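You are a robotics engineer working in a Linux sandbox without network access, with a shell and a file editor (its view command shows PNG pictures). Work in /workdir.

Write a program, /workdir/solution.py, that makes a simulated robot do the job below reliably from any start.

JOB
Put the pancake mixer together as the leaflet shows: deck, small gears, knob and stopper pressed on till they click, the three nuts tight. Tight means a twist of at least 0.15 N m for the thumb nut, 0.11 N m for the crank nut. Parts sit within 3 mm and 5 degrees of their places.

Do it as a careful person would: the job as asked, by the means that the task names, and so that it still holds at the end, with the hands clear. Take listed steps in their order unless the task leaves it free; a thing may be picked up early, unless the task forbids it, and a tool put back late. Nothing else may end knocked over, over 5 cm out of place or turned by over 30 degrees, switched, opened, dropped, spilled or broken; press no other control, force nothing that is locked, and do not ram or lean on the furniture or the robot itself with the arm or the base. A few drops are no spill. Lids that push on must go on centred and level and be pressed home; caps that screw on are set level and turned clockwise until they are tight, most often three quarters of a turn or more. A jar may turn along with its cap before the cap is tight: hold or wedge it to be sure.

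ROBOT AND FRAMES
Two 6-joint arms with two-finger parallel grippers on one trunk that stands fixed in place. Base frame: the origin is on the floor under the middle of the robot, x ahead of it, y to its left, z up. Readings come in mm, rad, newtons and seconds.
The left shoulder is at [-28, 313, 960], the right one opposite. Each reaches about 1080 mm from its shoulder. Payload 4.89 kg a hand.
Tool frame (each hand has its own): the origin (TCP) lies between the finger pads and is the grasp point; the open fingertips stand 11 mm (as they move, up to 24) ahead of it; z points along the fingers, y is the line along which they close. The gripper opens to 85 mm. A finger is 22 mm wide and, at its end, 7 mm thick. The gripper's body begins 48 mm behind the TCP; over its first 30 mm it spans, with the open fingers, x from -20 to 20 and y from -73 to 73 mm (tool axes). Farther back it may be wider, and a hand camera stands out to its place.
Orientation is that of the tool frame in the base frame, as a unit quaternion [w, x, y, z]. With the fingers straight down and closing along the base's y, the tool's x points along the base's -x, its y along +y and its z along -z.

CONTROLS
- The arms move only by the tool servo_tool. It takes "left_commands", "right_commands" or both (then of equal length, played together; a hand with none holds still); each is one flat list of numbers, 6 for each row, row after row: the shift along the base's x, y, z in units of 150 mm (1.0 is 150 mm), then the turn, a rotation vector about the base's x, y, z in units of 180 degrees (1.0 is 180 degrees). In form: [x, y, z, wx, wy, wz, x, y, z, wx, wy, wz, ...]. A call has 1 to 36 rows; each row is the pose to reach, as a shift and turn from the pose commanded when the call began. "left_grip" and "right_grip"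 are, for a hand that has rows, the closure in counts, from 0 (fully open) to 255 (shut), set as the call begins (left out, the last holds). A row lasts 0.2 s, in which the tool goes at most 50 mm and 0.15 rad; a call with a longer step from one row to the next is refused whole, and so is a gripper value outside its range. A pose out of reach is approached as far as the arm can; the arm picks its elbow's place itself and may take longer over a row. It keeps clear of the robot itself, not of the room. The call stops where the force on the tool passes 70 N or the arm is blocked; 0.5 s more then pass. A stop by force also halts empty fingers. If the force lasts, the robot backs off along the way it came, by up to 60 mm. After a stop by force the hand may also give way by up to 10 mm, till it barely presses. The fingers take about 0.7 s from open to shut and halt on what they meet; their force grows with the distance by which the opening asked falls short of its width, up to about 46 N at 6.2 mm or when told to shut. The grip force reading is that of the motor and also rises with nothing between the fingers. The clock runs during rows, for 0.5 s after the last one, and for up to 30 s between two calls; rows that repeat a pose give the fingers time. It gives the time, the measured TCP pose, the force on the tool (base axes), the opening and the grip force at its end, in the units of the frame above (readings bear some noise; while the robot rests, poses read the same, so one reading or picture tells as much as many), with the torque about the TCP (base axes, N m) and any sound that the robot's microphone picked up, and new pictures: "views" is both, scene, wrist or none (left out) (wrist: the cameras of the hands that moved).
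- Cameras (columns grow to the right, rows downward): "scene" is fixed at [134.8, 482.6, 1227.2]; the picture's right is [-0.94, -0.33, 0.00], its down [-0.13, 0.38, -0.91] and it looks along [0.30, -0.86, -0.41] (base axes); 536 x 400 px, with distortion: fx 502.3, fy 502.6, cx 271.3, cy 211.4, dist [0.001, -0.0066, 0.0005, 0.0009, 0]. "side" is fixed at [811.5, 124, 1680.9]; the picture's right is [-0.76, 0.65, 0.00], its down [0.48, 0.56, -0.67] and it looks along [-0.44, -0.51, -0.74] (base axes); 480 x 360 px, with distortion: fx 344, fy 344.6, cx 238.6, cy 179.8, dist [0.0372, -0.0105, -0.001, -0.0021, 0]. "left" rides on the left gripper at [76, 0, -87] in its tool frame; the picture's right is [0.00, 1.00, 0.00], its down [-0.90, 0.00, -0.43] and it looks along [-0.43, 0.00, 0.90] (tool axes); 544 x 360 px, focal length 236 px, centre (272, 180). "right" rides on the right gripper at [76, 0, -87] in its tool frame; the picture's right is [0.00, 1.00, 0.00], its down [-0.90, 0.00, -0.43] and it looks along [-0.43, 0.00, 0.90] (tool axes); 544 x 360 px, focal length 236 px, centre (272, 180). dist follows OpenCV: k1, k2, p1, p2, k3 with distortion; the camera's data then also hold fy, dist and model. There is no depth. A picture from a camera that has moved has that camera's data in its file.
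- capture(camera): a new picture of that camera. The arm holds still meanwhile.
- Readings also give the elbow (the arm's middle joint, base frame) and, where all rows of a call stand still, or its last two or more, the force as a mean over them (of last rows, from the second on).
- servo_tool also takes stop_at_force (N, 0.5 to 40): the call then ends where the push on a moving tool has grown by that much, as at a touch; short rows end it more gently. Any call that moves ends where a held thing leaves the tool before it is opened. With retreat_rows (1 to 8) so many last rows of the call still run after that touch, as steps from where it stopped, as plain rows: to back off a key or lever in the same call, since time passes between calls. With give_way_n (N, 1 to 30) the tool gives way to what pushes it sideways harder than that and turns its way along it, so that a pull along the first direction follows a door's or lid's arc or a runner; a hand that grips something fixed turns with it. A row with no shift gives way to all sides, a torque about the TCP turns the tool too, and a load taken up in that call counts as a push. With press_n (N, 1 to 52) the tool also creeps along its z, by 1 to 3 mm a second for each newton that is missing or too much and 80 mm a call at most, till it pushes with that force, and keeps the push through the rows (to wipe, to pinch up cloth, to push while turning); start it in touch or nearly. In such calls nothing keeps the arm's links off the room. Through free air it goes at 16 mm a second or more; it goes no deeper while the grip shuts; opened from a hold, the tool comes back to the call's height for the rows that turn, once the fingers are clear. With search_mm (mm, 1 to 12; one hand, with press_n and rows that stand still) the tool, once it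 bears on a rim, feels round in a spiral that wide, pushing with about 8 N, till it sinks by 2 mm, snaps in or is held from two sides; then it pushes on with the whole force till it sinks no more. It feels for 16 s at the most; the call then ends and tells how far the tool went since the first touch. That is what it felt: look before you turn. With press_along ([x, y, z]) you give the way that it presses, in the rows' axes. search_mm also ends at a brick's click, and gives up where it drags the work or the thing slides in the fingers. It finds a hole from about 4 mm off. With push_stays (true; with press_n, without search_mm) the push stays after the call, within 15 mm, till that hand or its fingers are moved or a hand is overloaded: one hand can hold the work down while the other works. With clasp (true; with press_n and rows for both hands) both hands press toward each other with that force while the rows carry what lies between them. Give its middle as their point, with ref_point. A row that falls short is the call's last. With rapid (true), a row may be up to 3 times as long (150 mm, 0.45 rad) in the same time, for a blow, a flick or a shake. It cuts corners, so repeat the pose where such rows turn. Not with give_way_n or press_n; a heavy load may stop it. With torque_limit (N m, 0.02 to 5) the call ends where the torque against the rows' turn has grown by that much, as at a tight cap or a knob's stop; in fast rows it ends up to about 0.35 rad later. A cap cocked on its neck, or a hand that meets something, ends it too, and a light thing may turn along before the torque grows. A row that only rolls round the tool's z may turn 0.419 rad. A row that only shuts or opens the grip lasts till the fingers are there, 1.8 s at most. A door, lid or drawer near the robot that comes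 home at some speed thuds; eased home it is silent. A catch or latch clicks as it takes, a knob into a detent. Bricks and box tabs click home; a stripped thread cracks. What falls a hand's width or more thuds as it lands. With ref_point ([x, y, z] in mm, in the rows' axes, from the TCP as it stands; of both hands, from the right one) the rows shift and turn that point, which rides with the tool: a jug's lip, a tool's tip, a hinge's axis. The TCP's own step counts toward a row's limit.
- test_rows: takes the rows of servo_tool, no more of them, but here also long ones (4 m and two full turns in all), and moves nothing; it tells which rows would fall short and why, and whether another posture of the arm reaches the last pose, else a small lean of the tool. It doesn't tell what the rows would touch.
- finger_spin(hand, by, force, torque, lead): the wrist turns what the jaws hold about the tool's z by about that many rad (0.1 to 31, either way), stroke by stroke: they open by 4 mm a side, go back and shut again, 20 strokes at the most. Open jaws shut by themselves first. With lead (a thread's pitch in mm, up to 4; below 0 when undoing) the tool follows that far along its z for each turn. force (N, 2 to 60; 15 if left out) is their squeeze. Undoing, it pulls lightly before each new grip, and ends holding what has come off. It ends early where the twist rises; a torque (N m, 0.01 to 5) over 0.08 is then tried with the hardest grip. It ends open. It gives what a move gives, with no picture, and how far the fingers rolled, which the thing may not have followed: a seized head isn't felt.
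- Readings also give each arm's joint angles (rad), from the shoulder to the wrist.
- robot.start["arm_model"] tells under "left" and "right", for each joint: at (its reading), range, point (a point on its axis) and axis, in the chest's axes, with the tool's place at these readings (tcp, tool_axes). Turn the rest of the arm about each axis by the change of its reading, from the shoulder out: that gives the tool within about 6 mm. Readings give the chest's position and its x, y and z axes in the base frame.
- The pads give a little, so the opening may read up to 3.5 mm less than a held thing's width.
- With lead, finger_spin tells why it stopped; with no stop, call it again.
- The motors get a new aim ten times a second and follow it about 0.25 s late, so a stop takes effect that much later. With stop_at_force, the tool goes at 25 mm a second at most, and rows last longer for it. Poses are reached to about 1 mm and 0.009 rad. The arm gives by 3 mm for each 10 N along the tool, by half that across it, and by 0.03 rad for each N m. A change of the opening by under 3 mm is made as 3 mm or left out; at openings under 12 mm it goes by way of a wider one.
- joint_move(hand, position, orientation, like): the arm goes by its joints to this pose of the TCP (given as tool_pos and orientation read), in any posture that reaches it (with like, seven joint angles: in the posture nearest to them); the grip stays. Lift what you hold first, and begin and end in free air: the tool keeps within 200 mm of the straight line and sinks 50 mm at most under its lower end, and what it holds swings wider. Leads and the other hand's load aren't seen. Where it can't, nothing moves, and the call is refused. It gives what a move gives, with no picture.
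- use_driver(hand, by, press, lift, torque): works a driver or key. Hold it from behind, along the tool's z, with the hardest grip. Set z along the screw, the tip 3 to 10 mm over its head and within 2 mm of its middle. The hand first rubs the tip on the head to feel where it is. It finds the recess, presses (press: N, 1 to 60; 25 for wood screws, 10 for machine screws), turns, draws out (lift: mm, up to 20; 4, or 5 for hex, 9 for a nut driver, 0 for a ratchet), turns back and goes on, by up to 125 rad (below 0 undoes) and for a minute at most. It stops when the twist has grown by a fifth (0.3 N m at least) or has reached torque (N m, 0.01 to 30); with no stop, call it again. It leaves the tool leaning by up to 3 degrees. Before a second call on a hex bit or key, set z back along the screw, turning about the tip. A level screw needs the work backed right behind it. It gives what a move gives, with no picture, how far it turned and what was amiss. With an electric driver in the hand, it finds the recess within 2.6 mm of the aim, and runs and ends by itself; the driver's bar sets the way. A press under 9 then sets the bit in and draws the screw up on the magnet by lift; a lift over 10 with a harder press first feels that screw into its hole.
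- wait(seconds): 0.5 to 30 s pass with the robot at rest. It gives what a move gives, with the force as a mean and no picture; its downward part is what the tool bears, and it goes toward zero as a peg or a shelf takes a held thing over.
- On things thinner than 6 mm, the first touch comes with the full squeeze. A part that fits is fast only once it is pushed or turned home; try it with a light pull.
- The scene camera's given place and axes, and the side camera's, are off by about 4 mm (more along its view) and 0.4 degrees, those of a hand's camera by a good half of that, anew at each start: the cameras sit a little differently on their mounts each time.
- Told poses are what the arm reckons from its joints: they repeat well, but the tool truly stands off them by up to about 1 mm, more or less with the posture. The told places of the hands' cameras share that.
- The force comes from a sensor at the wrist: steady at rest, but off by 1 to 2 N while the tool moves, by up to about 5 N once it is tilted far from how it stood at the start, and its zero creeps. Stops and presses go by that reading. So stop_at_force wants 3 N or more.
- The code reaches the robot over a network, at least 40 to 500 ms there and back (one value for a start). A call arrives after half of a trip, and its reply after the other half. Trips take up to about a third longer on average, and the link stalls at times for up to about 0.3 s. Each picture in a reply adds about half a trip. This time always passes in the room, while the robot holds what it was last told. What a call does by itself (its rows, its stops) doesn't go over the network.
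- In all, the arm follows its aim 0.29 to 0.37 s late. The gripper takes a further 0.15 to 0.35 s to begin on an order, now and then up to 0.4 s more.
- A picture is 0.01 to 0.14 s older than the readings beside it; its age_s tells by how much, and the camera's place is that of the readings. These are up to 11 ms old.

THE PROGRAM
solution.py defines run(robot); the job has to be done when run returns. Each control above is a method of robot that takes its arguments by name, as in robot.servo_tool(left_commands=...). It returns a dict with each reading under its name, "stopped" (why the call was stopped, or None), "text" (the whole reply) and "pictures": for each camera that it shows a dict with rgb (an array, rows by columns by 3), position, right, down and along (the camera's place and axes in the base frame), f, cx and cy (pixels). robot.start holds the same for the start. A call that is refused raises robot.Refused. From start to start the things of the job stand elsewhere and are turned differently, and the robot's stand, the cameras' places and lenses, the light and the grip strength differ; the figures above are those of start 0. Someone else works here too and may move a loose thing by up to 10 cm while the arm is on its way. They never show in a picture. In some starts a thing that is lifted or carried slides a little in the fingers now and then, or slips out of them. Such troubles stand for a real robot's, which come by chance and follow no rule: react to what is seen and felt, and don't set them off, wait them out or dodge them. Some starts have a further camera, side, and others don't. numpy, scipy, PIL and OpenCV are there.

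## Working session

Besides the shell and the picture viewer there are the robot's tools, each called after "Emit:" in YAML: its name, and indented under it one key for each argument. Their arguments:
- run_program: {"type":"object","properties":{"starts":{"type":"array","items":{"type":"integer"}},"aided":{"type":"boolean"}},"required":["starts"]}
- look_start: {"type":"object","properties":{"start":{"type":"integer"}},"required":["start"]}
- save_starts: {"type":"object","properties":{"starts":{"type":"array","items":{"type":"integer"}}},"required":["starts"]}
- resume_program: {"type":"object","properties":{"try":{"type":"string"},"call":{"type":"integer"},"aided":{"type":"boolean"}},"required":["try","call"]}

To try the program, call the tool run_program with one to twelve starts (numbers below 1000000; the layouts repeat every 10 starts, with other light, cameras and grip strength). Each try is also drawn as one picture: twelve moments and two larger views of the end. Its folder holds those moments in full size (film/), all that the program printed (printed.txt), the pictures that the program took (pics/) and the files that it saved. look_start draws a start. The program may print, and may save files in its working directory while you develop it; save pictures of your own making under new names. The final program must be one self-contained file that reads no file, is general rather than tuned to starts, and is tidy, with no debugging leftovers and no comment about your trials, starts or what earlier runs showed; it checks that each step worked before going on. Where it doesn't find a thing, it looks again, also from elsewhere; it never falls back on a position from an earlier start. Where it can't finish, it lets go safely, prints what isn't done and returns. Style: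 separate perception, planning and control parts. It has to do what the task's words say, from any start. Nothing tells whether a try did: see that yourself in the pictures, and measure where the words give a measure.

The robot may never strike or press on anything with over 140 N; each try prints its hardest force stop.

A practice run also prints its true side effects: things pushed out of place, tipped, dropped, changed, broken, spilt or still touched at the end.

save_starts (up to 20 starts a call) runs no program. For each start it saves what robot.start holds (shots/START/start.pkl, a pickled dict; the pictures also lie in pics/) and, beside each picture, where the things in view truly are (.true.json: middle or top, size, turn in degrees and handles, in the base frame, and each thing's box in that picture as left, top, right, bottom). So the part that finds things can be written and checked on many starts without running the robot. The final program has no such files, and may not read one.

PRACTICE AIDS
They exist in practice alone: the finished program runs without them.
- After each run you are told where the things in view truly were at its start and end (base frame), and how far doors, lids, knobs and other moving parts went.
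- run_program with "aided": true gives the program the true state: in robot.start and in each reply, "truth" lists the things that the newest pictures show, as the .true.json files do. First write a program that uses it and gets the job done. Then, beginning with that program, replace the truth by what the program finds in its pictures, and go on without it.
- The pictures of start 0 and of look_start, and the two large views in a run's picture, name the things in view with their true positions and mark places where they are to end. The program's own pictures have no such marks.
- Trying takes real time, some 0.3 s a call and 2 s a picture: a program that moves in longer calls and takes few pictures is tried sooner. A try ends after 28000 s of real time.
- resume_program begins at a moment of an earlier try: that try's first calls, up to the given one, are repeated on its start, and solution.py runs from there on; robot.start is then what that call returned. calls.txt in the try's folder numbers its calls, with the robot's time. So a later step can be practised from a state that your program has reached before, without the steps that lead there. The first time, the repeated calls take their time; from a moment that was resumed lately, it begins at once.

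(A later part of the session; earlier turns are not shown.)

```bash
cd /workdir && cat src/64_hand.py src/70_job.py
```

```text
# ======================================================================================
# Control: handling the parts
# ======================================================================================

TOUCH, RESISTING = 5.0, 0.12
STROKE, PITCH = 5.6, 1.0


def peck_offsets(spacing, reach):
    """Places on a honeycomb around the origin, nearest first."""
    cells = grid(np.arange(-4, 5), np.arange(-4, 5)) @ np.array([(1, 0, 0), (0.5, 0.866, 0)]) * spacing
    radii = np.linalg.norm(cells, axis=1).round(2)
    return [cells[i] for i in np.lexsort((np.arctan2(cells[:, 1], cells[:, 0]), radii)) if radii[i] <= reach]


class Hand:
    """Takes, carries, lowers, presses and turns parts. `dropped` tells where a part of a kind last left the fingers."""

    def __init__(self, lookout):
        self.lookout, self.arm, self.scene = lookout, lookout.arm, lookout.scene
        self.load, self.taken_from, self.dropped = None, None, {}

    @property
    def thing(self):
        return self.load.at(self.arm.tool)

    def back_off(self):
        """Draws the fingers back, and lifts them till they are clear of everything however far they open."""
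        tool = self.arm.tool @ pose((0, 0, -APPROACH))
        self.arm.move(tool)
        for lift in range(0, 100, 10):
            if self.lookout.planner.room(shifted(tool, lift * EZ), np.linspace(0, OPEN, 5)) > 8:
                break
        if lift:
            self.arm.move(shifted(tool, lift * EZ))

    def close_on(self, thing, transfer):
        """Closes the fingers on a part."""
        arm, load = self.arm, transfer.load
        tool = thing.pose @ inverse(load.held)
        self.lookout.travel(tool @ pose((0, 0, -APPROACH)), grip=transfer.opening)
        if not self.lookout.is_still_there(thing):
            raise Trouble(f"the {thing.kind.name} is no longer where it was seen")
        blocked = arm.feel(tool @ pose((0, 0, -6)), 6, pace=5) or arm.feel(tool, 6, pace=2)
        arrived = np.linalg.norm((arm.tool - tool)[:3, 3]) < (2.5 if blocked else 4)
        if arrived:
            arm.grip(0)
            if abs(arm.opening - load.band.width) < 4.5:
                return
            arm.grip(transfer.opening)
        self.scene.failed_grasps.append(tool)
        self.back_off()
        raise Trouble(f"the fingers did not {'get hold of' if arrived else 'reach'} the {thing.kind.name}")

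    def take(self, thing, transfer):
        """Makes a part the hand's load; it is not lifted yet."""
        self.close_on(thing, transfer)
        transfer.load.centre_on(inverse(self.arm.tool) @ thing.pose)
        self.lookout.look_in_hand(transfer.load)
        self.load, self.taken_from = transfer.load, thing.pose
        self.scene.things.remove(thing)

    def swing(self, handle, transfer, pivot, by):
        """Takes a handle round an upright axis."""
        self.close_on(handle, transfer)
        origin, shares = self.arm.tool, np.linspace(0, 1, int(abs(by) / 0.1) + 3)[1:]
        tools = [twisted(origin, pivot, np.r_[0, 0, 0, share * by * EZ]) for share in shares]
        self.arm.servo(rows_from(origin, tools), stop_at_force=8)
        self.arm.grip(transfer.opening)
        self.back_off()

    def check_hold(self):
        if self.arm.opening < self.load.band.width - 5:
            kind = self.load.kind
            self.dropped[kind], self.load = self.thing, None
            raise Trouble(f"the {kind.name} has slipped out of the fingers")

    def carry(self, placed):
        """Brings the part to a pose."""
        try:
            if np.linalg.norm((self.thing.pose - self.taken_from)[:3, 3]) < 5:
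                self.arm.move(shifted(self.arm.tool, LIFT * EZ))
            self.lookout.travel(placed @ inverse(self.load.held), self.load)
        finally:
            self.check_hold()

    def sink(self, placed):
        """Brings the part down to a pose, slowly and straight."""
        met = self.arm.feel(placed @ inverse(self.load.held), TOUCH + 1, pace=5)
        self.check_hold()
        if met:
            raise Trouble(f"the {self.load.kind.name} met something on its way down")

    def follow_slide(self, view):
        """Puts the part's pose in the hand right if the view shows that it has slid; returns by how much."""
        load, held = self.load, slid_pose(self.load, view)
        skin = load.kind.shape.skin
        slide = np.linalg.norm(apply(held, skin) - apply(load.held, skin), axis=1).mean()
        if slide < 1.4:
            return 0.0
        load.held = held
        return slide

    def let_go(self, fitted=False):
        """Opens the fingers and draws them back; returns the part, which is in the scene again."""
        thing, width = self.thing, self.load.band.width
        thing.fitted, self.load = fitted, None
        self.scene.things.append(thing)
        self.arm.grip(width + 9)
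        self.back_off()
        return thing

    def put_down(self, placed):
        self.carry(shifted(placed, LIFT * EZ))
        self.follow_slide(self.lookout.look())
        tool = placed @ inverse(self.load.held)
        self.arm.move(shifted(tool, LIFT * EZ))
        if not self.arm.feel(shifted(tool, 6 * EZ), TOUCH, pace=5):
            self.arm.feel(shifted(tool, -10 * EZ), TOUCH, pace=1.5)
        self.check_hold()
        return self.let_go()

    def put_back(self):
        """Frees the hand: the part goes back to where it was taken from, or else straight down."""
        for _ in range(3):
            with contextlib.suppress(Trouble):
                if self.load:
                    self.arm.move(shifted(self.arm.tool, 25 * EZ))
                    self.follow_slide(self.lookout.look())
                    self.put_down(self.taken_from)
        if self.load:
            self.arm.feel(shifted(self.arm.tool, (TABLE - self.arm.tool[2, 3]) * EZ), TOUCH)
            self.let_go()

    def height_over(self, placed):
        return (self.thing.pose - placed)[:3, 3] @ placed[:3, 2]

    def press(self, forces, enough):
        """Presses down with each force in turn till that is enough, and then takes the load off."""
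        for force in forces:
            if not enough():
                self.arm.stay(5, press_n=force)
        self.arm.ease()

    def lower_into(self, placed, step):
        """Lowers the part and presses it in. Where it misses its hole or peg, places all around are tried."""
        arm, up = self.arm, placed[:3, 2]
        above, square = self.height_over(placed), angle(self.load.held[:3, 2], -EZ) < rad(10)

        def is_caught():
            return self.height_over(placed) < step.caught

        def is_home():
            return arm.clicked() if step.clicks else self.height_over(placed) < 1.5

        for offset in peck_offsets(0.8, 2.5):
            aim = shifted(placed, offset) @ inverse(self.load.held)
            if offset.any():
                arm.move(shifted(arm.tool, (above - self.height_over(placed)) * up))
            arm.move(shifted(aim, above * up))
            met = above > 20 and arm.feel(shifted(aim, 14 * up), TOUCH, pace=4) or arm.feel(shifted(aim, -7 * up), TOUCH, pace=1.5)
            if square and not is_caught():
                self.press([7], is_caught)
            self.check_hold()
            if not met and self.height_over(placed) < -5:
                break
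            above = self.height_over(placed) + 2.5
            if is_caught():
                if square and step.forces:
                    self.press(step.forces, is_home)
                return
        arm.move(shifted(arm.tool, (step.entry + 10 - self.height_over(placed)) * up))
        raise Trouble(f"the {step.kind.name} did not find its seat")

    def push(self, thing, tool, forces):
        """Presses on a part with the shut fingertips, till it clicks or the forces are through."""
        self.lookout.travel(tool @ pose((0, 0, -25)), grip=0)
        if self.arm.feel(tool @ pose((0, 0, 8)), TOUCH):
            self.press(forces, self.arm.clicked)
        self.back_off()

    def regrip(self, height):
        """Lets go of the nut, rolls the hand back at the height and grips again; returns the twist read in between."""
        arm = self.arm
        arm.grip(self.load.band.width + 9)
        arm.roll(-STROKE / 2 - arm.kinematics.roll(arm.tool), (height - arm.tool[2, 3]) * EZ)
        idle = arm.twist
        arm.servo(3 * rows_from(arm.tool, [shifted(arm.tool, (height - arm.tool[2, 3]) * EZ)]))
        idle = (idle + 2 * arm.twist) / 3
        arm.grip(0)
        self.check_hold()
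        return idle

    def stroke(self, pace, idle):
        """Turns the nut on by one stroke, bearing down on it a little; returns whether it began to resist.

        The mean of the forces at two opposite rolls tells how far the hand is off the nut's axis.
        """
        arm, first = self.arm, self.arm.force
        if arm.roll(np.pi, -2 * PITCH * EZ, pace, torque_limit=RESISTING) or arm.twist - idle > RESISTING:
            return True
        aside = COMPLIANCE * (first + arm.force) / 2 * (1, 1, 0)
        return bool(arm.roll(STROKE - np.pi, aside - 0.4 * PITCH * EZ, pace, torque_limit=RESISTING))

    def tighten(self, twist, idle):
        """Turns the nut by small steps; returns whether it has stood the twist, as a mean of two readings.

        The hand bears down harder and harder, and towards the mixer's middle, to keep the mixer from turning along.
        """
        arm, twists = self.arm, [0.0, 0.0]
        inward = (self.lookout.base().pose - arm.tool)[:3, 3] * (1, 1, 0) / 70
        for force in (12, 12, 15, 15, 20, 20, 25, 25):
            if np.mean(sorted(twists)[-2:]) < twist:
                arm.roll(0.11 if max(twists) < 0.1 else 0.06, 0.12 * inward, pace=0.06, press_n=force)
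                twists.append(arm.twist - idle)
        arm.ease()
        return np.mean(sorted(twists)[-2:]) >= 0.85 * twist

    def screw(self, placed, step):
        """Runs the nut down its thread, the last turns slowly, and tightens it; returns whether the twist was reached."""
        left = max(self.height_over(placed), 0)
        lowest = self.arm.tool[2, 3] - left
        for _ in range(13):
            resists = self.stroke(0.4 if left > 1.6 else 0.15, self.regrip(lowest + left))
            left = max(left - PITCH * (self.arm.kinematics.roll(self.arm.tool) + STROKE / 2) / (2 * np.pi), 0)
            if resists and self.tighten(step.twist, self.regrip(lowest + left)):
                return True
        return False


# ======================================================================================
# The job
# ======================================================================================


class Job:
    """Works through the steps. `begun` holds the parts that are on the mixer, `secured` the steps that clicked or are tight."""
    GOES = 12

    def __init__(self, robot):
        self.arm, self.scene = Arm(robot), Scene()
        self.planner = Planner(self.arm.kinematics, self.scene)
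        self.grasps, self.lookout = GraspPlanner(self.planner, self.arm.meets_itself), Lookout(self.arm, self.planner)
        self.hand = Hand(self.lookout)
        self.begun, self.secured, self.done = {}, set(), []

    def seat(self, step):
        return self.scene.of(step.on, True)[0].pose @ step.seat

    def goals(self, step):
        """The poses in which the part may sit. The deck is put on with its studs roughly along the row of boards."""
        goals = [self.seat(step) @ level((0, 0, 0), yaw) for yaw in step.yaws]
        if step.kind is DECK:
            goals = [goal for goal in goals if abs(wrap(yaw_of(goal) - yaw_of(self.scene.row), np.pi)) < rad(35)]
        return goals

    def nearest_goal(self, step, placed):
        return min(self.goals(step), key=lambda goal: np.linalg.norm(turn_between(goal, placed)))

    def view_seat(self, step):
        """Looks at the mixer where the part goes."""
        lookout, focus = self.lookout, apply(self.seat(step), (0, 0, min(step.kind.shape.core[2], step.entry + 4)))
        if step.kind is DECK and step in self.begun:
            lookout.assembly_views = lookout.views_around(focus, 220, 3)
        else:
            lookout.view_assembly(focus)
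        if step.on is CRANK:
            lookout.find_crank(lookout.assembly_views)

    def set_crank(self, step):
        """Turns the crank, by its pin or its knob, till it points away from the stopper."""
        crank, deck = self.scene.of(CRANK, True)[0], self.lookout.base()
        for _ in range(4):
            askew = wrap(yaw_of(deck.pose) + CRANK_BEARING - yaw_of(crank.pose))
            if abs(askew) < rad(2):
                return
            handle, by = self.begun.get(step, crank), np.clip(askew, -1.6, 1.6)
            goal = twisted(handle.pose, deck.pose[:3, 3], np.r_[0, 0, 0, by * EZ])
            transfer = self.grasps.transfer(handle, pin_grasps() if handle is crank else fitting_grasps(KNOB), [goal])
            if transfer is None:
                raise Trouble("there is no room to turn the crank")
            self.hand.swing(handle, transfer, deck.pose[:3, 3], by)
            self.view_seat(step)
        raise Trouble("the crank does not stay where it is turned")

    def plan_fitting(self, thing, step, start):
        """How to take the part from a pose straight to its seat, or None."""
        transfer = None
        if tilt_of(start) < rad(1) or step.kind in (DECK, COVER):
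            transfer = self.grasps.transfer(thing, fitting_grasps(step.kind), self.goals(step), start)
        if transfer is None and step.kind is BEATER:
            transfer = self.grasps.transfer(thing, all_grasps(BEATER), [shifted(goal, 7 * EZ) for goal in self.goals(step)], start)
            if transfer:
                transfer.goal = shifted(transfer.goal, -7 * EZ)
        return transfer

    def plan_standing(self, thing, step, start):
        """How to take the part from a pose and stand it up on a board, or None."""
        goals = [] if thing.kind is BEATER else self.grasps.standing_places(thing)
        if thing.shape.period > 1:
            goals = [goal for goal in goals if self.plan_fitting(thing, step, goal)]
        return self.grasps.transfer(thing, all_grasps(thing.kind), goals, start) if goals else None

    def plan_laying(self, thing, step):
        """How to lay the part down anew, if possible so that it can then be fitted or stood up; or None."""
        goals, plans = self.grasps.lying_places(thing), []
        while goals and (transfer := self.grasps.transfer(thing, all_grasps(thing.kind), goals)):
            lying = shifted(transfer.goal, -3 * EZ)
            if self.plan_fitting(thing, step, lying) or self.plan_standing(thing, step, lying):
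                return transfer
            goals = [goal for goal in goals if goal is not transfer.goal]
            plans.append(transfer)
        return plans[0] if plans else None

    def plan_shifting(self, thing, step):
        """How to bring a part that cannot be fitted as it lies into a better pose."""
        transfer = self.plan_standing(thing, step, thing.pose)
        if transfer is None and thing.kind is SMALL_GEAR and tilt_of(thing.pose) > rad(70):
            thing.pose = turned_over(thing)
            transfer = self.plan_standing(thing, step, thing.pose)
        transfer = transfer or self.plan_laying(thing, step)
        if transfer is None:
            raise Trouble(f"there is no room to take hold of the {thing.kind.name}")
        return transfer

    def bring(self, thing, transfer, step):
        """Takes the part to just above its seat; returns the seat as it is seen from there."""
        hand, lookout = self.hand, self.lookout
        turned = inverse(self.seat(step)) @ transfer.goal
        hand.take(thing, transfer)
        top = max(other.pose[2, 3] + other.shape.height for other in self.scene.assembly())
        views, slide = list(lookout.assembly_views), 0.0
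        for move, height in ((hand.carry, top + 14 + hand.load.slack - self.seat(step)[2, 3]), (hand.sink, step.entry + 6)):
            move(shifted(self.seat(step) @ turned, height * EZ))
            views.append(lookout.look())
            slide += hand.follow_slide(views[-1])
            if slide > 4 and step.kind is not BEATER:
                raise Trouble(f"the {step.kind.name} has slid in the fingers")
            if step.kind is not DECK and not lookout.follow_assembly(views, [hand.thing]):
                raise Trouble("the mixer is no longer where it was seen")
        return self.seat(step) @ turned

    def fix(self, placed, step):
        """Lowers the held part into its seat, presses or screws it home, and lets go."""
        hand, arm = self.hand, self.arm
        arm.sounds.clear()
        self.lookout.assembly_views = []
        hand.lower_into(placed, step)
        if hand.screw(placed, step) if step.twist else arm.clicked():
            self.secured.add(step)
        height = max(hand.height_over(placed), 0)
        self.begun[step] = hand.let_go(fitted=True)
        self.begun[step].pose = shifted(placed, height * EZ)

    def finish(self, step):
        """Has another go at a part that is on its seat but not home."""
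        thing, seat = self.begun[step], self.seat(step)
        if step.clicks and (thing.pose - seat)[2, 3] < step.caught:
            self.arm.sounds.clear()
            self.lookout.assembly_views = []
            self.hand.push(thing, self.grasps.pushing_pose(thing), (25, 38, 52))
            if self.arm.clicked() or (thing.pose - seat)[2, 3] < 0.8:
                self.secured.add(step)
            return
        transfer = self.grasps.transfer(thing, fitting_grasps(step.kind), [])
        if transfer is None:
            raise Trouble(f"there is no room to take hold of the {step.kind.name} again")
        self.hand.take(thing, transfer)
        del self.begun[step]
        self.fix(self.nearest_goal(step, thing.pose), step)

    def find_dropped(self, step):
        """Takes note of a part that has dropped out of the fingers right onto its seat."""
        scene, dropped = self.scene, self.hand.dropped[step.kind]
        thing = Thing(step.kind, self.nearest_goal(step, dropped.pose), fitted=True)
        if self.lookout.find_on_seat(thing, self.lookout.assembly_views, 0.36):
            scene.things = scene.but(*(other for other in scene.of(step.kind, False) if other.distance(thing.place) < 3)) + [thing]
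            self.begun[step] = thing

    def check(self, step):
        """Looks at the part's seat; returns whether it is home there. One that is off its seat counts as loose again."""
        lookout = self.lookout
        if not lookout.assembly_views or step.on is CRANK:
            self.view_seat(step)
        if step not in self.begun and step.kind in self.hand.dropped:
            self.find_dropped(step)
        if step not in self.begun:
            return False
        thing = self.begun[step]
        there = lookout.find_on_seat(thing, lookout.assembly_views, 0.25)
        off = inverse(self.seat(step)) @ thing.pose
        aside, height, tilt = np.hypot(*off[:2, 3]), off[2, 3], tilt_of(off)
        askew = min(abs(wrap(yaw_of(off) - yaw)) for yaw in step.yaws) if step.kind is COVER else 0.0
        if not there or aside > 5 or tilt > rad(15):
            thing.fitted = False
            del self.begun[step]
            self.secured.discard(step)
            self.view_seat(step)
            return False
        if step.clicks or step.twist:
            return step in self.secured and height < 2.5
        return height < 2.2 + 15 * tilt and tilt < rad(9 if step.kind is CRANK else 4.5) and askew < rad(3.5)

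    def advance(self, step):
        """One go at bringing the part nearer to home."""
        if step in self.begun:
            return self.finish(step)
        if step.on is CRANK:
            self.set_crank(step)
        near = self.hand.dropped[step.kind].place if step.kind in self.hand.dropped else self.seat(step)[:3, 3]
        thing = self.lookout.locate(step.kind, near)
        transfer = self.plan_fitting(thing, step, thing.pose)
        if transfer:
            return self.fix(self.bring(thing, transfer, step), step)
        transfer = self.plan_shifting(thing, step)
        self.hand.take(thing, transfer)
        self.hand.put_down(transfer.goal)

    def conclude(self, step):
        """What is left to do once the part is home."""
        thing = self.begun[step]
        if step.kind is DECK:
            thing.pose = levelled(thing, self.seat(step)[2, 3]).pose
            self.scene.of(BOWL)[0].pose[:2, 3] = thing.pose[:2, 3]
        if step.on is CRANK:
            self.set_crank(step)
        self.done.append(step)
        print(f"The {step.kind.name} is in place.")

    def do(self, step):
        goes = self.GOES
        while goes > 0:
            goes -= 1
            try:
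                if self.check(step):
                    return self.conclude(step)
                if goes:
                    self.advance(step)
            except Trouble as trouble:
                print(f"Trying again: {trouble}.")
                self.hand.put_back()
                self.lookout.assembly_views = []
                goes -= 3 * isinstance(trouble, Lost)
        raise Trouble(f"the {step.kind.name} could not be fitted")

    def run(self):
        try:
            self.scene.idle_arm = self.arm.park_left()
            self.lookout.take_stock()
            for step in STEPS:
                self.do(step)
            print("The mixer is put together.")
        except Trouble as trouble:
            print(f"Giving up: {trouble}. Not done:", ", ".join(step.kind.name for step in STEPS if step not in self.done))
        with contextlib.suppress(Trouble):
            self.arm.move(self.planner.raised(self.arm.tool, TABLE + 300))


def run(robot):
    Job(robot).run()
```

```bash
cd /workdir && cat src/44_grasp.py src/62_eyes.py
```

```text
# ======================================================================================
# Planning: grasps
# ======================================================================================

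APPROACH, LIFT = 45.0, 42.0


@dataclass
class Load:
    """A part between the pads. `held` is its pose in the tool frame, `tracing` how it looked when it was taken."""
    kind: Kind
    band: Band
    held: np.ndarray
    cost: float = 0.0
    tracing: Tracing = None

    def at(self, tool):
        return Thing(self.kind, tool @ self.held)

    @property
    def pinched(self):
        return np.array([*self.band.at, self.band.height])

    @property
    def slack(self):
        """How far it can slide along the fingers before it leaves them."""
        return min(fingertip(self.band.width) - apply(self.held, self.kind.shape.skin)[:, 2].min(), 38)

    def centre_on(self, held):
        """Takes over a pose in the tool frame, squared up as the closing pads square it up."""
        axis = held[:3, 2]
        rotation = swing(axis, axis * (1, 0, 1)) @ held[:3, :3]
        if self.band.across is not None:
            line = rotation @ heading(self.band.across)
            rotation = swing(line, EY * np.sign(line[1])) @ rotation
        self.held = pose(apply(held, self.pinched) * (1, 0, 1) - rotation @ self.pinched, rotation)


def grasp(kind, band, bearing, pitch, offset, depth):
    """The pads close along the bearing and reach past the band by depth; the tool is pitched off the part's axis."""
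    closing = heading(bearing)
    direction = turn(closing * pitch) @ -EZ
    sideways = np.cross(closing, direction)
    origin = np.array([*band.at, band.height]) - offset * sideways - (fingertip(band.width) - depth) * direction
    cost = 0.5 * abs(np.sin(pitch / 2)) + 0.03 * abs(offset) + 0.12 * max(0, 7 - depth) + 0.25 * kind.bands.index(band)
    return Load(kind, band, inverse(pose(origin, np.column_stack([sideways, closing, direction]))), cost)


def bearings_of(band):
    return rad(np.arange(0, 360, 15)) if band.across is None else (band.across, band.across + np.pi)


@functools.lru_cache(maxsize=None)
def fitting_grasps(kind):
    """The grasps along the part's axis, with which it is fitted."""
    band = kind.bands[0]
    return [grasp(kind, band, bearing, 0.0, 0.0, band.height - kind.tips) for bearing in bearings_of(band)]


def pin_grasps():
    """The grasps from above on the crank's pin."""
    return [grasp(CRANK, CRANK.bands[2], bearing, 0.0, 0.0, 5.0) for bearing in (np.pi / 2, -np.pi / 2)]


@functools.lru_cache(maxsize=None)
def all_grasps(kind):
    """The grasps, pitched ones too, in which the hand touches the part with its pads alone."""
    def leaves_room(load):
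        points = np.vstack(gripper_points(round(load.band.width + 7)))
        return kind.shape.distance(apply(inverse(load.held), points)).min() > 0.8

    found = []
    for band, pitch, offset, depth in itertools.product(kind.bands, rad(np.arange(-165, 181, 15)), (0, -4, 4, -7, 7),
                                                        (3, 4.5, 7, 10, 14)):
        if leaves_room(grasp(kind, band, bearings_of(band)[0], pitch, offset, depth)):
            loads = [grasp(kind, band, bearing, pitch, offset, depth) for bearing in bearings_of(band)]
            found += [load for load in loads if kind.shape.period < 1 or leaves_room(load)]
    return found


@dataclass
class Transfer:
    """How a part is to be held, how far the fingers open for it, and the pose that it is brought to."""
    load: Load
    opening: float
    goal: np.ndarray


class GraspPlanner:
    """Finds a way to hold a part that suits both where it lies and where it is to go.

    `is_barred` tells whether the robot is in its own way at a pose.
    """
    STEEPEST = rad(62)

    def __init__(self, planner, is_barred):
        self.planner, self.scene, self.kinematics = planner, planner.scene, planner.kinematics
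        self.is_barred = is_barred

    def crowding(self, tool, width, opening, skip):
        """A cost for closing or opening the fingers here and for drawing them back; infinite if they would touch."""
        back = tool @ pose((0, 0, -APPROACH))
        if min(self.planner.body_room(place, opening, skip) for place in (tool, back)) < 0:
            return np.inf
        points = np.vstack([apply(tool, gripper_points(round(width))[0])]
                           + [apply(tool @ pose((0, 0, -z)), gripper_points(round(opening))[0]) for z in (0, 20, APPROACH)])
        shares = [gap / (2.5 if thing.kind is BOARD else 8) for thing, gap in self.scene.gaps(points, skip, 8)]
        shares += [(points[:, 2].min() - TABLE) / 2.5, self.scene.leaflet_distance(points).min() / 12]
        shares = np.minimum(shares, 1)
        return np.inf if shares.min() < 0.1 else 2 * np.sum((1 - shares) ** 2)

    def setback_costs(self, tools):
        """A cost for each pose that is like one in which the fingers have failed to take hold."""
        costs = np.zeros(len(tools))
        for failed in self.scene.failed_grasps:
            alike = np.abs(np.sum(tools[:, :3, :3] * failed[:3, :3], axis=1)).min(1) > np.cos(rad(20))
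            costs += alike & (np.linalg.norm(tools[:, :3, 3] - failed[:3, 3], axis=1) < 12)
        return costs

    def posture_costs(self, tools, tips):
        """A cost for each pose; infinite if it is out of reach or the corners of the fingertips are in the table."""
        steepness = angle(tools[..., :3, 2], -EZ)
        corners = tips @ np.swapaxes(tools[..., :3, :3], -1, -2) + tools[..., None, :3, 3]
        above = np.min([corners[..., 2] - TABLE] + [board.distance(corners) for board in self.scene.of(BOARD)], axis=(0, -1))
        reachable = self.kinematics.solve(tools)[0] & self.kinematics.solve(level(LIFT * EZ) @ tools)[0]
        fine = reachable & (steepness < self.STEEPEST) & (above > 0.3)
        return np.where(fine, 0.4 * steepness ** 2 + 0.02 * self.kinematics.roll(tools) ** 2, np.inf)

    def transfer(self, thing, loads, goals, start=None):
        """The best of the grasps with the best of the goals, or None. Without goals the part stays where it is."""
        start = thing.pose if start is None else start
        tipped = thing.shape.period < 1 and tilt_of(start) > rad(1)
        squared = level((0, 0, 0), np.arctan2(start[2, 1], start[2, 0]) if tipped else 0.0)
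        grips = squared @ np.array([inverse(load.held) for load in loads])
        tips = np.array([tip_corners(load.band.width) for load in loads])
        costs = self.posture_costs(start @ grips, tips) + self.setback_costs(start @ grips) + [load.cost for load in loads]
        usable = np.flatnonzero(np.isfinite(costs))
        if not len(usable):
            return None
        at_goals = np.column_stack([self.posture_costs(goal @ grips[usable], tips[usable]) for goal in goals] or [0 * usable])
        known, barred = {}, {}

        def is_barred(tool):
            key = tuple(np.round(np.r_[tool[:3, 3] / 10, tool[:3, 2] * 15]))
            if key not in barred:
                barred[key] = self.is_barred(tool)
            return barred[key]

        def crowding(tool, width, opening):
            key = (tuple(np.round(tool[:3].ravel(), 2)), width, opening)
            if key not in known:
                known[key] = self.crowding(tool, width, opening, [thing])
            return known[key]

        best, least = None, np.inf
        for row in np.argsort(costs[usable] + at_goals.min(1)):
            index, width = usable[row], loads[usable[row]].band.width
            if costs[index] + at_goals[row].min() >= least or best and len(known) > 1500:
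                break
            for opening, extra in ((min(width + 14, OPEN), 0.0), (width + 8, 0.5)):
                if costs[index] + at_goals[row].min() + extra >= least:
                    break
                cost = costs[index] + extra + crowding(start @ grips[index], width, opening)
                for column in np.argsort(at_goals[row]):
                    total = cost + at_goals[row, column]
                    if total < least and goals:
                        total += crowding(goals[column] @ grips[index], width, width + 8)
                    if total < least and not any(is_barred(end @ grips[index]) for end in [start] + goals[column:column + 1]):
                        load = replace(loads[index], held=inverse(grips[index]))
                        best, least = Transfer(load, opening, goals[column] if goals else start), total
        return best

    def pushing_pose(self, thing):
        """Where the shut fingertips bear on the top of a part; the deck is pushed on its post."""
        place = apply(thing.pose, (0, 0, thing.shape.height + fingertip(0)))
        tools = [self.kinematics.tool(place, -EZ, roll) for roll in np.arange(-2.4, 2.5, 0.3)]
        return min(tools, key=lambda tool: self.crowding(tool, 0, 0, [thing]) + self.posture_costs(tool, tip_corners(0)))

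    def resting_places(self, thing, rotations):
        """Poses in these orientations, just above the freest spot that the boards have within easy reach."""
        shape, spots = thing.shape, []
        others = [other for other in self.scene.but(thing) if other.kind is not BOARD]
        size = np.linalg.norm(((shape.skin - shape.middle) @ rotations[0].T)[:, :2], axis=1).max()
        span = np.linspace(-1, 1, 13)
        for board in self.scene.of(BOARD):
            points = apply(board.pose, grid(*(span * (half - min(size + 15, 70)) for half in (135, 125)), [9]))
            free = np.min([other.distance(points + up * EZ) for other in others for up in (5, 90)], axis=0)
            reach = np.linalg.norm((points - self.kinematics.base)[:, :2], axis=1)
            merit = (np.minimum(free - size, 70) - 0.05 * np.linalg.norm(points - thing.place, axis=1)
                     - 0.3 * np.maximum(np.abs(reach - 600) - 150, 0))
            spots.append((merit.max(), *points[merit.argmax(), :2]))
        goals = [pose((*(max(spots)[1:] - (rotation @ shape.middle)[:2]), BOARD_TOP + 3 - (shape.skin @ rotation[2]).min()),
                      rotation) for rotation in rotations]
        return [goal for goal in goals if min(other.distance(apply(goal, shape.skin)).min() for other in others) > 3]

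    def standing_places(self, thing):
        return self.resting_places(thing, [turn(EZ * yaw) for yaw in rad(np.arange(0, 360, 15))])

    def lying_places(self, thing):
        """New poses in which the part lies with its top roughly towards the robot, from where the hand can come at it."""
        axis = thing.pose[:3, 2]
        flat = axis if abs(axis[2]) < 0.3 else unit(axis * (1, 1, 0) + 0.01 * EX)
        lying = swing(axis, flat) @ thing.pose[:3, :3]
        homeward = yaw_of(self.scene.row) - np.pi / 2 - np.arctan2(flat[1], flat[0])
        goals = self.resting_places(thing, [turn(EZ * (homeward + yaw)) @ lying for yaw in rad(np.arange(-75, 76, 25))])
        return [goal for goal in goals
                if angle(goal[:3, 2], axis) > rad(20) or np.linalg.norm(apply(goal, thing.shape.core) - thing.place) > 50]


# ======================================================================================
# Control: looking around
# ======================================================================================

SURE, LIKELY, PLAUSIBLE, POSSIBLE = 0.75, 0.58, 0.48, 0.4


class Lookout:
    """Takes the camera to where it sees well, and keeps the scene up to date."""

    def __init__(self, arm, planner):
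        self.arm, self.planner, self.scene = arm, planner, planner.scene
        self.white, self.backdrop, self.assembly_views = None, None, []

    def travel(self, goal, load=None, grip=None):
        """Goes to a pose by a clear route."""
        openings = [self.arm.opening] + ([grip] if grip is not None and abs(grip - self.arm.opening) > 3 else [])
        legs = self.planner.route(self.arm.tool, goal, openings, load)
        stopped = self.arm.follow(legs, grip=grip) if legs else None
        if stopped:
            raise Trouble(f"a move was cut short: {stopped}")

    def look(self):
        view = self.arm.look()
        return self.backdrop.mark(paint(view, self.white)) if self.backdrop else view

    def views_around(self, target, distance, count, **how):
        views = []
        for tool in self.planner.viewpoints(self.arm.camera.mount, self.arm.tool, target, distance, count, **how):
            with contextlib.suppress(Trouble):
                self.travel(tool, grip=OPEN)
                views.append(self.look())
        return views

    def overview(self, place, spread=60):
        """Four views of the surroundings of a place."""
        corners = [np.r_[place[:2], TABLE + 15] + self.scene.row[:3, :2] @ corner * spread
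                   for corner in ((-1, -1), (-1, 1), (1, 1), (1, -1))]
        views = [view for corner in corners for view in self.views_around(corner, 290, 1)]
        return views if len(views) > 1 else self.survey()

    def sweep(self, radius, lean, roll, bearings):
        """Views from high up, on an arc around the arm's shoulder."""
        kinematics, views = self.arm.kinematics, []
        for bearing in rad(bearings):
            position = np.r_[(kinematics.base + radius * heading(bearing))[:2], TABLE + 390]
            self.travel(kinematics.tool(position, np.sin(lean) * heading(bearing) - np.cos(lean) * EZ, roll), grip=OPEN)
            views.append(self.look())
        return views

    def survey(self):
        return self.sweep(400, 0.0, -0.3, (-50, -15, 20, 55)) + self.sweep(620, 0.25, -0.2, (55, 33, 11, -11, -33))

    def find_furniture(self):
        """Finds the boards, the bowl and the leaflet."""
        arm, scene = self.arm, self.scene
        arm.move(self.planner.raised(arm.tool, TABLE + 390), grip=OPEN)
        views = self.survey()
        self.white = white_of(views)
        boards = find_boards([paint(view, self.white) for view in views])
        if len(boards) < 2:
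            views += [paint(view, self.white) for view in self.sweep(520, 0.5, -0.2, (-45, -20, 5, 30, 55))]
            boards = find_boards(views)
        if len(boards) < 2:
            raise Trouble("the two boards were not found")
        bowl = find_bowl(views, boards)
        bowl.fitted = True
        scene.things = boards + [bowl]
        scene.row = row_frame(boards, bowl, arm.kinematics.base)
        scene.leaflet, scene.wall = find_leaflet(views, scene.row), find_wall(views, scene.row)
        self.backdrop = Backdrop(views, scene.row, scene.leaflet)
        return [self.backdrop.mark(view) for view in views]

    def calibrate(self, views):
        """Finds the deck, and from views of it how the camera sits on the hand."""
        camera = self.arm.camera
        for _ in range(4):
            for guess, _ in self.candidates(DECK, views, self.scene.row[:3, 3], 700, least=0.15)[:1]:
                views = self.views_around(guess.place, 250, 7, leans=(0, 0.45))
                deck, _ = recognise(DECK, guess.place, views, self.scene.things, self.floors())
                if deck and len(views) > 4:
                    deck = camera.calibrate(deck, views)
                    qualities = [edge_quality(deck, [view]) for view in views]
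                    if min(qualities) > max(0.55 * max(qualities), 0.3):
                        self.scene.things.append(deck)
                        return views
            camera.mount = NOMINAL_MOUNT
            views = [view for board in self.scene.of(BOARD) for view in self.overview(board.place, 80)]
        raise Trouble("the deck was not found")

    def take_stock(self):
        """Finds all that is on the table. A part that does not show now is sought again when its turn comes."""
        scene = self.scene
        views = self.find_furniture()
        views += self.calibrate(views)
        for view in views:
            view.camera = view.tool @ self.arm.camera.mount
        for board in sorted(scene.of(BOARD), key=lambda board: np.linalg.norm(board.place - self.arm.tool[:3, 3])):
            views += self.overview(board.place)
        for board in scene.of(BOARD):
            board.pose = refine(board, views, reaches=(3, 2), prior=UPRIGHT).pose
        scene.leaflet = refine_leaflet(scene.leaflet, views)
        scene.things += find_cups(views, scene.of(BOARD))
        for kind in LARGEST_FIRST[1:]:
            for _ in range(kind.count):
                scene.things += [thing for thing, merit in self.candidates(kind, views, scene.row[:3, 3], 700)[:1]]
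        scene.unexplored = 0.0

    def floors(self):
        """The heights on which a loose part may stand."""
        tops = ((DECK, 12), (COVER, 24.7))
        return [TABLE, BOARD_TOP] + [thing.pose[2, 3] + top for kind, top in tops for thing in self.scene.of(kind, True)]

    def candidates(self, kind, views, around, reach, known=None, least=POSSIBLE):
        """The finds of such a part within reach of a place that are not yet known, each with its merit, best first."""
        known, finds = self.scene.things if known is None else known, []
        if len(views) < 2:
            return finds
        sheet = top_view(3 if reach > 150 else 2, around, (reach + 60, reach + 60))
        cells = sheet.everywhere()
        allowed = self.scene.may_hold_parts(cells) & (np.linalg.norm(cells[..., :2] - around[:2], axis=-1) < reach)
        floors = self.floors()
        for place in likely_places(kind, views, known, sheet, allowed, [TABLE + 5] + floors[2:], 5):
            if all(other.distance(place) > 2 for other in known if other.kind not in (BOARD, BOWL)):
                finds.append(recognise(kind, place, views, known, floors))
                if finds[-1][1] > SURE:
                    break
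        return sorted((find for find in finds if find[1] > least), key=lambda find: -find[1])

    def inspect(self, thing):
        """Takes a close look at a loose part and puts its pose right; returns whether it is there."""
        scene = self.scene
        for _ in range(3):
            views = self.views_around(thing.place, 150 + 1.1 * thing.shape.radius, 3, skip=[thing])
            if len(views) > 1 and is_missing(thing, views[-1:], scene.but(thing)):
                views = views[-1:] + self.views_around(thing.place, 250, 2, skip=[thing])
            self.track_neighbours(thing, views)
            found, merit = recognise(thing.kind, thing.place, views, scene.but(thing), self.floors())
            if merit < LIKELY:
                nearby = self.candidates(thing.kind, views, thing.place, 130, scene.but(thing))
                found, merit = max(nearby + [(found, merit)], key=lambda find: find[1])
            if POSSIBLE / 2 < merit < LIKELY:
                views = self.views_around(found.place, 170 + 1.1 * thing.shape.radius, 4, leans=(0.2, 0.55), skip=[thing])
                again = recognise(thing.kind, found.place, views, scene.but(thing), self.floors())
                found, merit = max(again, (found, merit), key=lambda find: find[1])
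            if merit < PLAUSIBLE:
                return False
            moved, thing.pose = np.linalg.norm(found.place - thing.place), found.pose
            if moved < 25:
                return True
        return False

    def track_neighbours(self, thing, views):
        """Follows up loose parts near this one that are no longer where they were."""
        for other in self.scene.but(thing):
            known = self.scene.but(other)
            loose = other.kind in LARGEST_FIRST and not other.fitted
            if loose and np.linalg.norm(other.place - thing.place) < 200 and is_missing(other, views, known):
                for found, merit in self.candidates(other.kind, views, other.place, 130, known)[:1]:
                    other.pose = found.pose if merit > LIKELY else other.pose

    def locate(self, kind, near):
        """A loose part of the kind with a good pose. It is sought where it was seen, near a place, then everywhere."""
        scene = self.scene
        for thing in sorted(scene.of(kind, False), key=lambda thing: np.linalg.norm(thing.place - near)):
            if self.inspect(thing):
                return thing
            scene.things.remove(thing)
            near = thing.place
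        views = []
        for place, reach in ((near, 220), *((board.place, 300) for board in scene.of(BOARD)), (None, 750)):
            views += self.survey() if place is None else self.overview(place, 80)
            around, least = (scene.row[:3, 3], POSSIBLE / 2) if place is None else (place, POSSIBLE)
            for thing, _ in self.candidates(kind, views, around, reach, least=least)[:3]:
                scene.things.append(thing)
                if self.inspect(thing):
                    return thing
                scene.things.remove(thing)
        raise Lost(f"no {kind.name} was found")

    def is_still_there(self, thing):
        view, known = self.look(), self.scene.but(thing)
        others = [other for other in known if other.kind is not BOARD and other.distance(thing.place) < 90]
        again = refine(thing, [view], others, prior=stiffness(np.eye(3), (3, 3, 0.1), (0.002, 0.002, 0.05)))
        needed = 0.4 if is_missing(thing, [view], known) else 0.12
        return np.linalg.norm(again.place - thing.place) < 3 and edge_quality(again, [view], others) > needed

    def base(self):
        """The thing by whose edges the mixer's place is known."""
        return (self.scene.of(DECK, True) or self.scene.of(BOWL))[0]

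    def mixer(self):
        """All that is fitted together, as one thing at the pose of its base."""
        base = self.base()
        parts = [thing for thing in self.scene.assembly() if thing.kind not in (BOWL, DECK)]
        return Thing(replace(base.kind, shape=Compound([base] + parts, (base.kind, STOPPER, COVER))), base.pose)

    def follow_assembly(self, views, screens=(), turn_by=0, needed=0.22):
        """Moves the mixer to where the views show it; returns whether the newest of them shows it as well as needed.

        With turn_by it is sought farther off, and turned by up to so many degrees.
        """
        mixer = self.mixer()
        starts = [mixer]
        if turn_by:
            rough = refine(mixer, views, screens, (12, 8, 5), SLIDING).pose
            turned = [Thing(mixer.kind, rough @ level((0, 0, 0), yaw)) for yaw in rad(np.arange(-turn_by, turn_by + 1, 3))]
            starts += sorted(turned, key=lambda thing: -edge_quality(thing, views, screens))[:2]
        fits = [refine(start, views, screens, (4, 3, 2), SLIDING) for start in starts]
        found = max(fits, key=lambda fit: edge_quality(fit, views, screens))
        fine = edge_quality(found, views[-1:], screens) > needed
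        if fine:
            self.scene.move_assembly(self.base(), found.pose)
        return fine

    def view_assembly(self, focus):
        """Takes views of the mixer around a point on it, and puts its place right by them."""
        scene = self.scene
        for needed in (0.28, 0.25, 0.22):
            base, bowl = self.base(), scene.of(BOWL)[0]
            on_base = apply(inverse(base.pose), focus)
            views = self.views_around(focus, 200, 3, skip=[bowl])
            if len(views) > 1 and (self.follow_assembly(views, (), 15, 0.4) or self.follow_assembly(views, (), 87, needed)):
                self.assembly_views = views
                return
            views = self.overview(bowl.place)
            shift = (find_rim(views, bowl.place) - bowl.place) * (1, 1, 0)
            scene.move_assembly(base, shifted(base.pose, shift))
            self.follow_assembly(views, (), 180)
            focus = apply(base.pose, on_base)
        raise Trouble("the mixer was not found")

    def find_on_seat(self, thing, views, needed):
        """Puts the pose of a part on the mixer right; returns whether its edges show as well as needed."""
        others = [other for other in self.scene.assembly() if other is not thing and other.kind is not BOWL]
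        prior = stiffness(np.eye(3), (3, 3, 5), (0.08, 0.08, 0.3))
        fits = [with_best_phase(Thing(thing.kind, shifted(thing.pose, up * EZ)), views, others, reaches=(4, 3, 2), prior=prior)
                for up in (0, 4, -4)]
        best = max(fits, key=lambda fit: edge_quality(fit, views, others))
        there = edge_quality(best, views, others) > needed
        if there:
            thing.pose = best.pose
        return there

    def find_crank(self, views):
        """Puts the pose of the crank right, which turns freely round the post; its knob goes with it."""
        crank, knobs = self.scene.of(CRANK, True)[0], self.scene.of(KNOB, True)
        others = [other for other in self.scene.assembly() if other.kind not in (BOWL, CRANK, KNOB)]
        turned = [Thing(CRANK, self.base().pose @ level((0, 0, 0), yaw) @ CRANK_UNDER_NUT) for yaw in rad(np.arange(0, 360, 3))]
        prior = stiffness(np.eye(3), (0.3, 0.3, 0.3), (0.005, 0.005, 0.2))
        fits = [refine(guess, views, others + riding_on(guess, crank, knobs), (3, 2), prior, np.zeros(3))
                for guess in sorted(turned, key=lambda guess: -edge_quality(guess, views, others))[:4]]
        best = max(fits, key=lambda fit: edge_quality(fit, views, others + riding_on(fit, crank, knobs)))
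        if edge_quality(best, views, others + riding_on(best, crank, knobs)) < 0.25:
            raise Trouble("the crank arm was not made out")
        for knob, moved in zip(knobs, riding_on(best, crank, knobs)):
            knob.pose = moved.pose
        crank.pose = best.pose

    def look_in_hand(self, load):
        """Puts the pose of a part right that has just been gripped, and notes how it looks."""
        view = self.look()
        prior = stiffness(view.tool[:3, :3], (0.3, 0.1, 0.1), (0.002, 0.003, 0.02))
        found = refine(load.at(view.tool), [view], (), (4, 3, 2), prior, load.pinched)
        load.held, load.tracing = inverse(view.tool) @ found.pose, Tracing(found, view)
```

```bash
cd /workdir && cat dev/trace.py; cat dev/rl.py; cat src/17_steps.py; cat build.sh
```

```text
import pickle,time,sys,traceback
np.set_printoptions(precision=1,suppress=True,linewidth=220)
TN={'bowl':'mixer bowl','deck':'gear deck','stopper':'filler stopper','beater':'wire beater','large gear':'large gear wheel','cover':'gear cover','knob':'crank knob'}
LOG=[];JOB=[];NC=[0];TAG=['']
def say(*a): print('[%4.0f #%d]'%(JOB[0].arm.reading['time_s'],NC[0]),*a,flush=True)
def cmp(t):
    c=apply(t.pose,t.shape.middle);tr=[u for u in JOB[0].arm.reading.get('truth') or LAST[0] if u['name']==TN.get(t.kind.name,t.kind.name)]
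    s='%s %s tilt %.1f yaw %.1f'%(t.kind.name,c,np.degrees(tilt_of(t.pose)),np.degrees(yaw_of(t.pose)))
    if tr: u=min(tr,key=lambda u:np.linalg.norm(c-u['centre']));s+=' | true %+.1f %+.1f %+.1f tilt %d yaw %d'%(*(u['centre']-c),u['tilt'],u['yaw'])
    return s
LAST=[[]]
def wrap_(cls,name,after=None,before=None):
    f=getattr(cls,name)
    def g(self,*a,**k):
        old=TAG[0]
        if cls is not Arm: TAG[0]=name if name not in('look','travel') else old
        if before: before(self,*a,**k)
        try: r=f(self,*a,**k)
        finally: TAG[0]=old
        if after: after(self,r,*a,**k)
        return r
    setattr(cls,name,g)
def a_servo(self,r,rows,grip=None,**o):
    NC[0]+=1;R=self.reading;LAST[0]=R.get('truth') or LAST[0]
    hs=[l for l in R['text'].splitlines() if 'heard' in l]
    if r or hs or 'press_n' in o or 'torque_limit' in o or grip==0:
        say('   ',TAG[0],{k:v for k,v in o.items() if k!='right_grip'},self.tool[:3,3],'roll %.2f'%self.kinematics.roll(self.tool),'F',self.force,'tq %.3f'%self.twist,'op',self.opening,(r or '')[:38],' '.join(hs)[:60])
wrap_(Arm,'servo',a_servo)
def a_mi(self,r,tool):
    if np.hypot(*self.kinematics.solve(tool)[1][:,:2].T).min()<=300: NC[0]+=1
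    if r: say('    barred',tool[:3,3],tool[:3,2])
wrap_(Arm,'meets_itself',a_mi)
def a_look(self,v):
    p=self.reading['pictures']['right'];j=JOB[0]
    LOG.append(dict(name=TAG[0],n=NC[0],png=cv2.imencode('.png',p['rgb'])[1],f=p['f'],cx=p['cx'],cy=p['cy'],tool=self.tool,opening=self.opening,mount=self.camera.mount,truth=self.reading.get('truth'),
      things=[(t.kind.name,t.pose.copy(),t.fitted) for t in j.scene.things],load=j.hand.load and (j.hand.load.kind.name,j.hand.load.held)))
wrap_(Arm,'look',a_look)
wrap_(Lookout,'take_stock',lambda s,r:say('stock',[(t.kind.name,round(np.degrees(tilt_of(t.pose)))) for t in s.scene.things[3:] if t.kind is not CUP],'mount',s.arm.camera.mount[:3,3]-NOMINAL_MOUNT[:3,3]))
wrap_(Lookout,'inspect',lambda s,r,t:say('inspect',r,cmp(t),'merits',np.array(MER[-4:])*100),lambda s,t:MER.clear())
MER=[];_rec=recognise
def recognise(*a):
    r=_rec(*a);MER.append(max(r[1],-1));return r
wrap_(Lookout,'is_still_there',lambda s,r,t:r or say('NOT THERE',cmp(t)))
wrap_(Lookout,'find_on_seat',lambda s,r,t,v,n:say('on seat',r,cmp(t),'q %.2f'%edge_quality(t,v,[o for o in s.scene.assembly() if o is not t and o.kind is not BOWL]),'in deck',apply(inverse(s.base().pose),t.pose[:3,3]),'%.1f'%np.degrees(yaw_of(inverse(s.base().pose)@t.pose))))
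B=[None]
def b_fa(s,*a,**k): B[0]=s.base().pose.copy()
wrap_(Lookout,'follow_assembly',lambda s,r,v,sc=(),*a,**k:(not r or np.abs((s.base().pose-B[0])[:2]*(40,40,0,1)).max()>.5 or len(v)==3) and say('  assembly',r,len(v),'moved',np.round((s.base().pose-B[0])[:2,3],1).tolist(),'%.1f'%np.degrees(turn_between(B[0],s.base().pose)[2]),'q %.2f'%edge_quality(s.mixer(),v[-1:],sc),cmp(s.base()).split('|')[-1]),b_fa)
wrap_(Hand,'take',None,lambda s,t,tr:say('take',t.kind.name,'band',t.kind.bands.index(tr.load.band),'pitch %.0f'%np.degrees(angle(tr.load.held[:3,2],-EZ)),'off %.0f depth %.1f'%(apply(tr.load.held,tr.load.pinched)[0],fingertip(tr.load.band.width)-apply(tr.load.held,tr.load.pinched)[2]),'open',tr.opening,'goal',tr.goal[:3,3],'tilt %.0f'%np.degrees(tilt_of(tr.goal))))
P=[None]
wrap_(Hand,'follow_slide',lambda s,r,v:r>0 and say('  SLID %.1f'%r,cmp(s.thing)))
def b_li(s,placed,*a): P[0]=placed
wrap_(Hand,'lower_into',lambda s,r,placed,*a:say('  lowered',(s.thing.pose-placed)[:3,3]),b_li)
def a_feel(s,r,*a,**k):
    if TAG[0]=='lower_into' and r: say('      at',(JOB[0].hand.thing.pose-P[0])[:3,3])
wrap_(Arm,'feel',a_feel)
for n in('screw','push','put_down','press','regrip','carry','sink','stroke','tighten'): wrap_(Hand,n)
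wrap_(Hand,'swing',None,lambda s,h,tr,p,by:say('swing',h.kind.name,'%.1f'%np.degrees(by)))
wrap_(Lookout,'find_crank',lambda s,r,v:say('crank',cmp(s.scene.of(CRANK,True)[0]),'in deck %.1f'%np.degrees(yaw_of(inverse(s.base().pose)@s.scene.of(CRANK,True)[0].pose))))
for n in('view_assembly','locate','calibrate'): wrap_(Lookout,n)
wrap_(Job,'bring');wrap_(Job,'check',lambda s,r,st:st in s.begun and say('CHECK',st.kind.name,r))
import io,glob,os
KINDS=[BOARD,CUP,BOWL,*LARGEST_FIRST]
class Pk(pickle.Pickler):
    def persistent_id(s,o):
        if isinstance(o,Kind): return ('k',KINDS.index(o))
        if isinstance(o,Step): return ('s',STEPS.index(o))
        if isinstance(o,Thing): return ('t',id(o),KINDS.index(o.kind),o.pose.tolist(),o.fitted)
class Un(pickle.Unpickler):
    seen={}
    def persistent_load(s,p):
        if p[0]=='k': return KINDS[p[1]]
        if p[0]=='s': return STEPS[p[1]]
        return s.seen.setdefault(p[1],Thing(KINDS[p[2]],np.array(p[3]),p[4]))
STATES={}
def b_adv(j,step):
    f=io.BytesIO();Pk(f).dump(dict(scene=vars(j.scene),mount=j.arm.camera.mount,begun=j.begun,secured=list(j.secured),done=j.done,last=j.hand.dropped,nc=NC[0]))
    STATES[round(j.arm.reading['time_s'],1)]=f.getvalue();say('ADVANCE',step.kind.name,'(resume call %d)'%(NC[0]+1))
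wrap_(Job,'advance',None,b_adv)
RESUME=None
def run(robot):
    old=None
    if RESUME:
        old=pickle.load(open('/workdir/runs/%s/state.pkl'%RESUME,'rb'));robot.start.setdefault('arm_model',old['start']['arm_model'])
    j=Job(robot);JOB.append(j)
    try:
        if old:
            t=min(old['states'],key=lambda t:abs(t-robot.start['time_s']));s=Un(io.BytesIO(old['states'][t])).load();print('resumed',t,robot.start['time_s'])
            vars(j.scene).update(s['scene']);j.arm.camera.mount=s['mount'];j.begun,j.secured,j.done,j.hand.dropped,NC[0]=s['begun'],set(s['secured']),s['done'],s['last'],s['nc']
            j.lookout.white=old['white'];j.lookout.backdrop=Backdrop.__new__(Backdrop);vars(j.lookout.backdrop).update(Un2(old['backdrop']))
            j.arm.park_left=lambda:j.scene.idle_arm;j.lookout.take_stock=lambda:None;do=j.do;j.do=lambda st:st in j.done or do(st)
        j.run()
    except Exception: traceback.print_exc(file=sys.stdout)
    finally:
        start=old['start'] if old else {a:b for a,b in robot.start.items() if a!='pictures'}
        pickle.dump(dict(log=LOG,row=j.scene.row,leaflet=j.scene.leaflet,white=j.lookout.white,start=start),open('log.pkl','wb'))
        pickle.dump(dict(states=STATES,start=start,white=j.lookout.white,backdrop=Pk2(vars(j.lookout.backdrop))),open('state.pkl','wb'))
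def Pk2(d): return {k:('sheet',vars(v)) if isinstance(v,Sheet) else ('v',v) for k,v in d.items()}
def Un2(d):
    o={}
    for k,(t,v) in d.items():
        if t=='sheet': s=Sheet.__new__(Sheet);vars(s).update(v);v=s
        o[k]=v
    return o
exec(open('/workdir/dev/base.py').read())
KN={k.name:k for k in NAMES.values()};TN={v.name:k for k,v in NAMES.items()};KN.update({'board':BOARD,'cup':CUP})
def rview(l):
    cam=HandCamera();cam.mount=l['mount'];return cam.view(dict(rgb=cv2.imdecode(l['png'],1),f=l['f'],cx=l['cx'],cy=l['cy']),l['tool'],l['opening'])
def rlog(run):
    d=pickle.load(open(f'/workdir/runs/{run}/log.pkl','rb'));L=d['log']
    vs=[paint(rview(l),d['white']) for l in L[:9]];bd=Backdrop(vs,d['row'],d['leaflet'])
    return d,L,lambda l:bd.mark(paint(rview(l),d['white']))
def things_of(l): return [Thing(KN[n],p.copy(),f) for n,p,f in l['things']]


@dataclass(frozen=True, eq=False)
class Step:
    """One part's way into the mixer. Its seat is given in the frame of the thing that it goes on.

    It is lowered from `entry` above the seat, and has found its hole or peg once it is no higher than `caught`.
    Then it is pressed with the `forces` in turn, till it clicks if it `clicks`, or turned to the `twist` (N m).
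    """
    kind: Kind
    on: Kind
    seat: np.ndarray
    entry: float
    caught: float
    forces: tuple = (8,)
    clicks: bool = False
    twist: float = 0.0
    yaws: tuple = tuple(rad(np.arange(0, 360, 15)))


CRANK_BEARING = np.pi / 2
CRANK_UNDER_NUT = pose((0, 0, 51.3), turn(EY * rad(2)))
STEPS = (
    Step(DECK, BOWL, level((0, 0, 97.5)), 8, 5, (15, 30, 45), clicks=True),
    Step(STOPPER, DECK, level((0, -60, 5)), 7, 4.5, (15, 30, 45), clicks=True),
    *(Step(BEATER, DECK, level((x, 0, -75)), 87, 10, (8, 14)) for x in (42, -42)),
    *(Step(SMALL_GEAR, DECK, level((x, 0, 20.5)), 11, 6, (15, 30), clicks=True) for x in (42, -42)),
    Step(LARGE_GEAR, DECK, level((0, 0, 12.5)), 61, 4),
    Step(COVER, DECK, level((0, 0, 12.5)), 61, 4, yaws=(0, np.pi)),
    *(Step(THUMB_NUT, DECK, level((x, 0, 37.7)), 11, 8.2, (), twist=0.23) for x in (70, -70)),
    Step(CRANK, DECK, level((0, 0, 49.7), CRANK_BEARING), 24, 4, yaws=(0,)),
    Step(CRANK_NUT, DECK, level((0, 0, 63)), 11, 8.2, (), twist=0.19),
    Step(KNOB, CRANK, level((55, 0, 12)), 16, 11, (15, 30, 45), clicks=True),
)
#!/bin/sh
cd /workdir; cat src/*.py $1 > solution.py; python3 -c "import ast;ast.parse(open('solution.py').read())" && wc -l solution.py
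```

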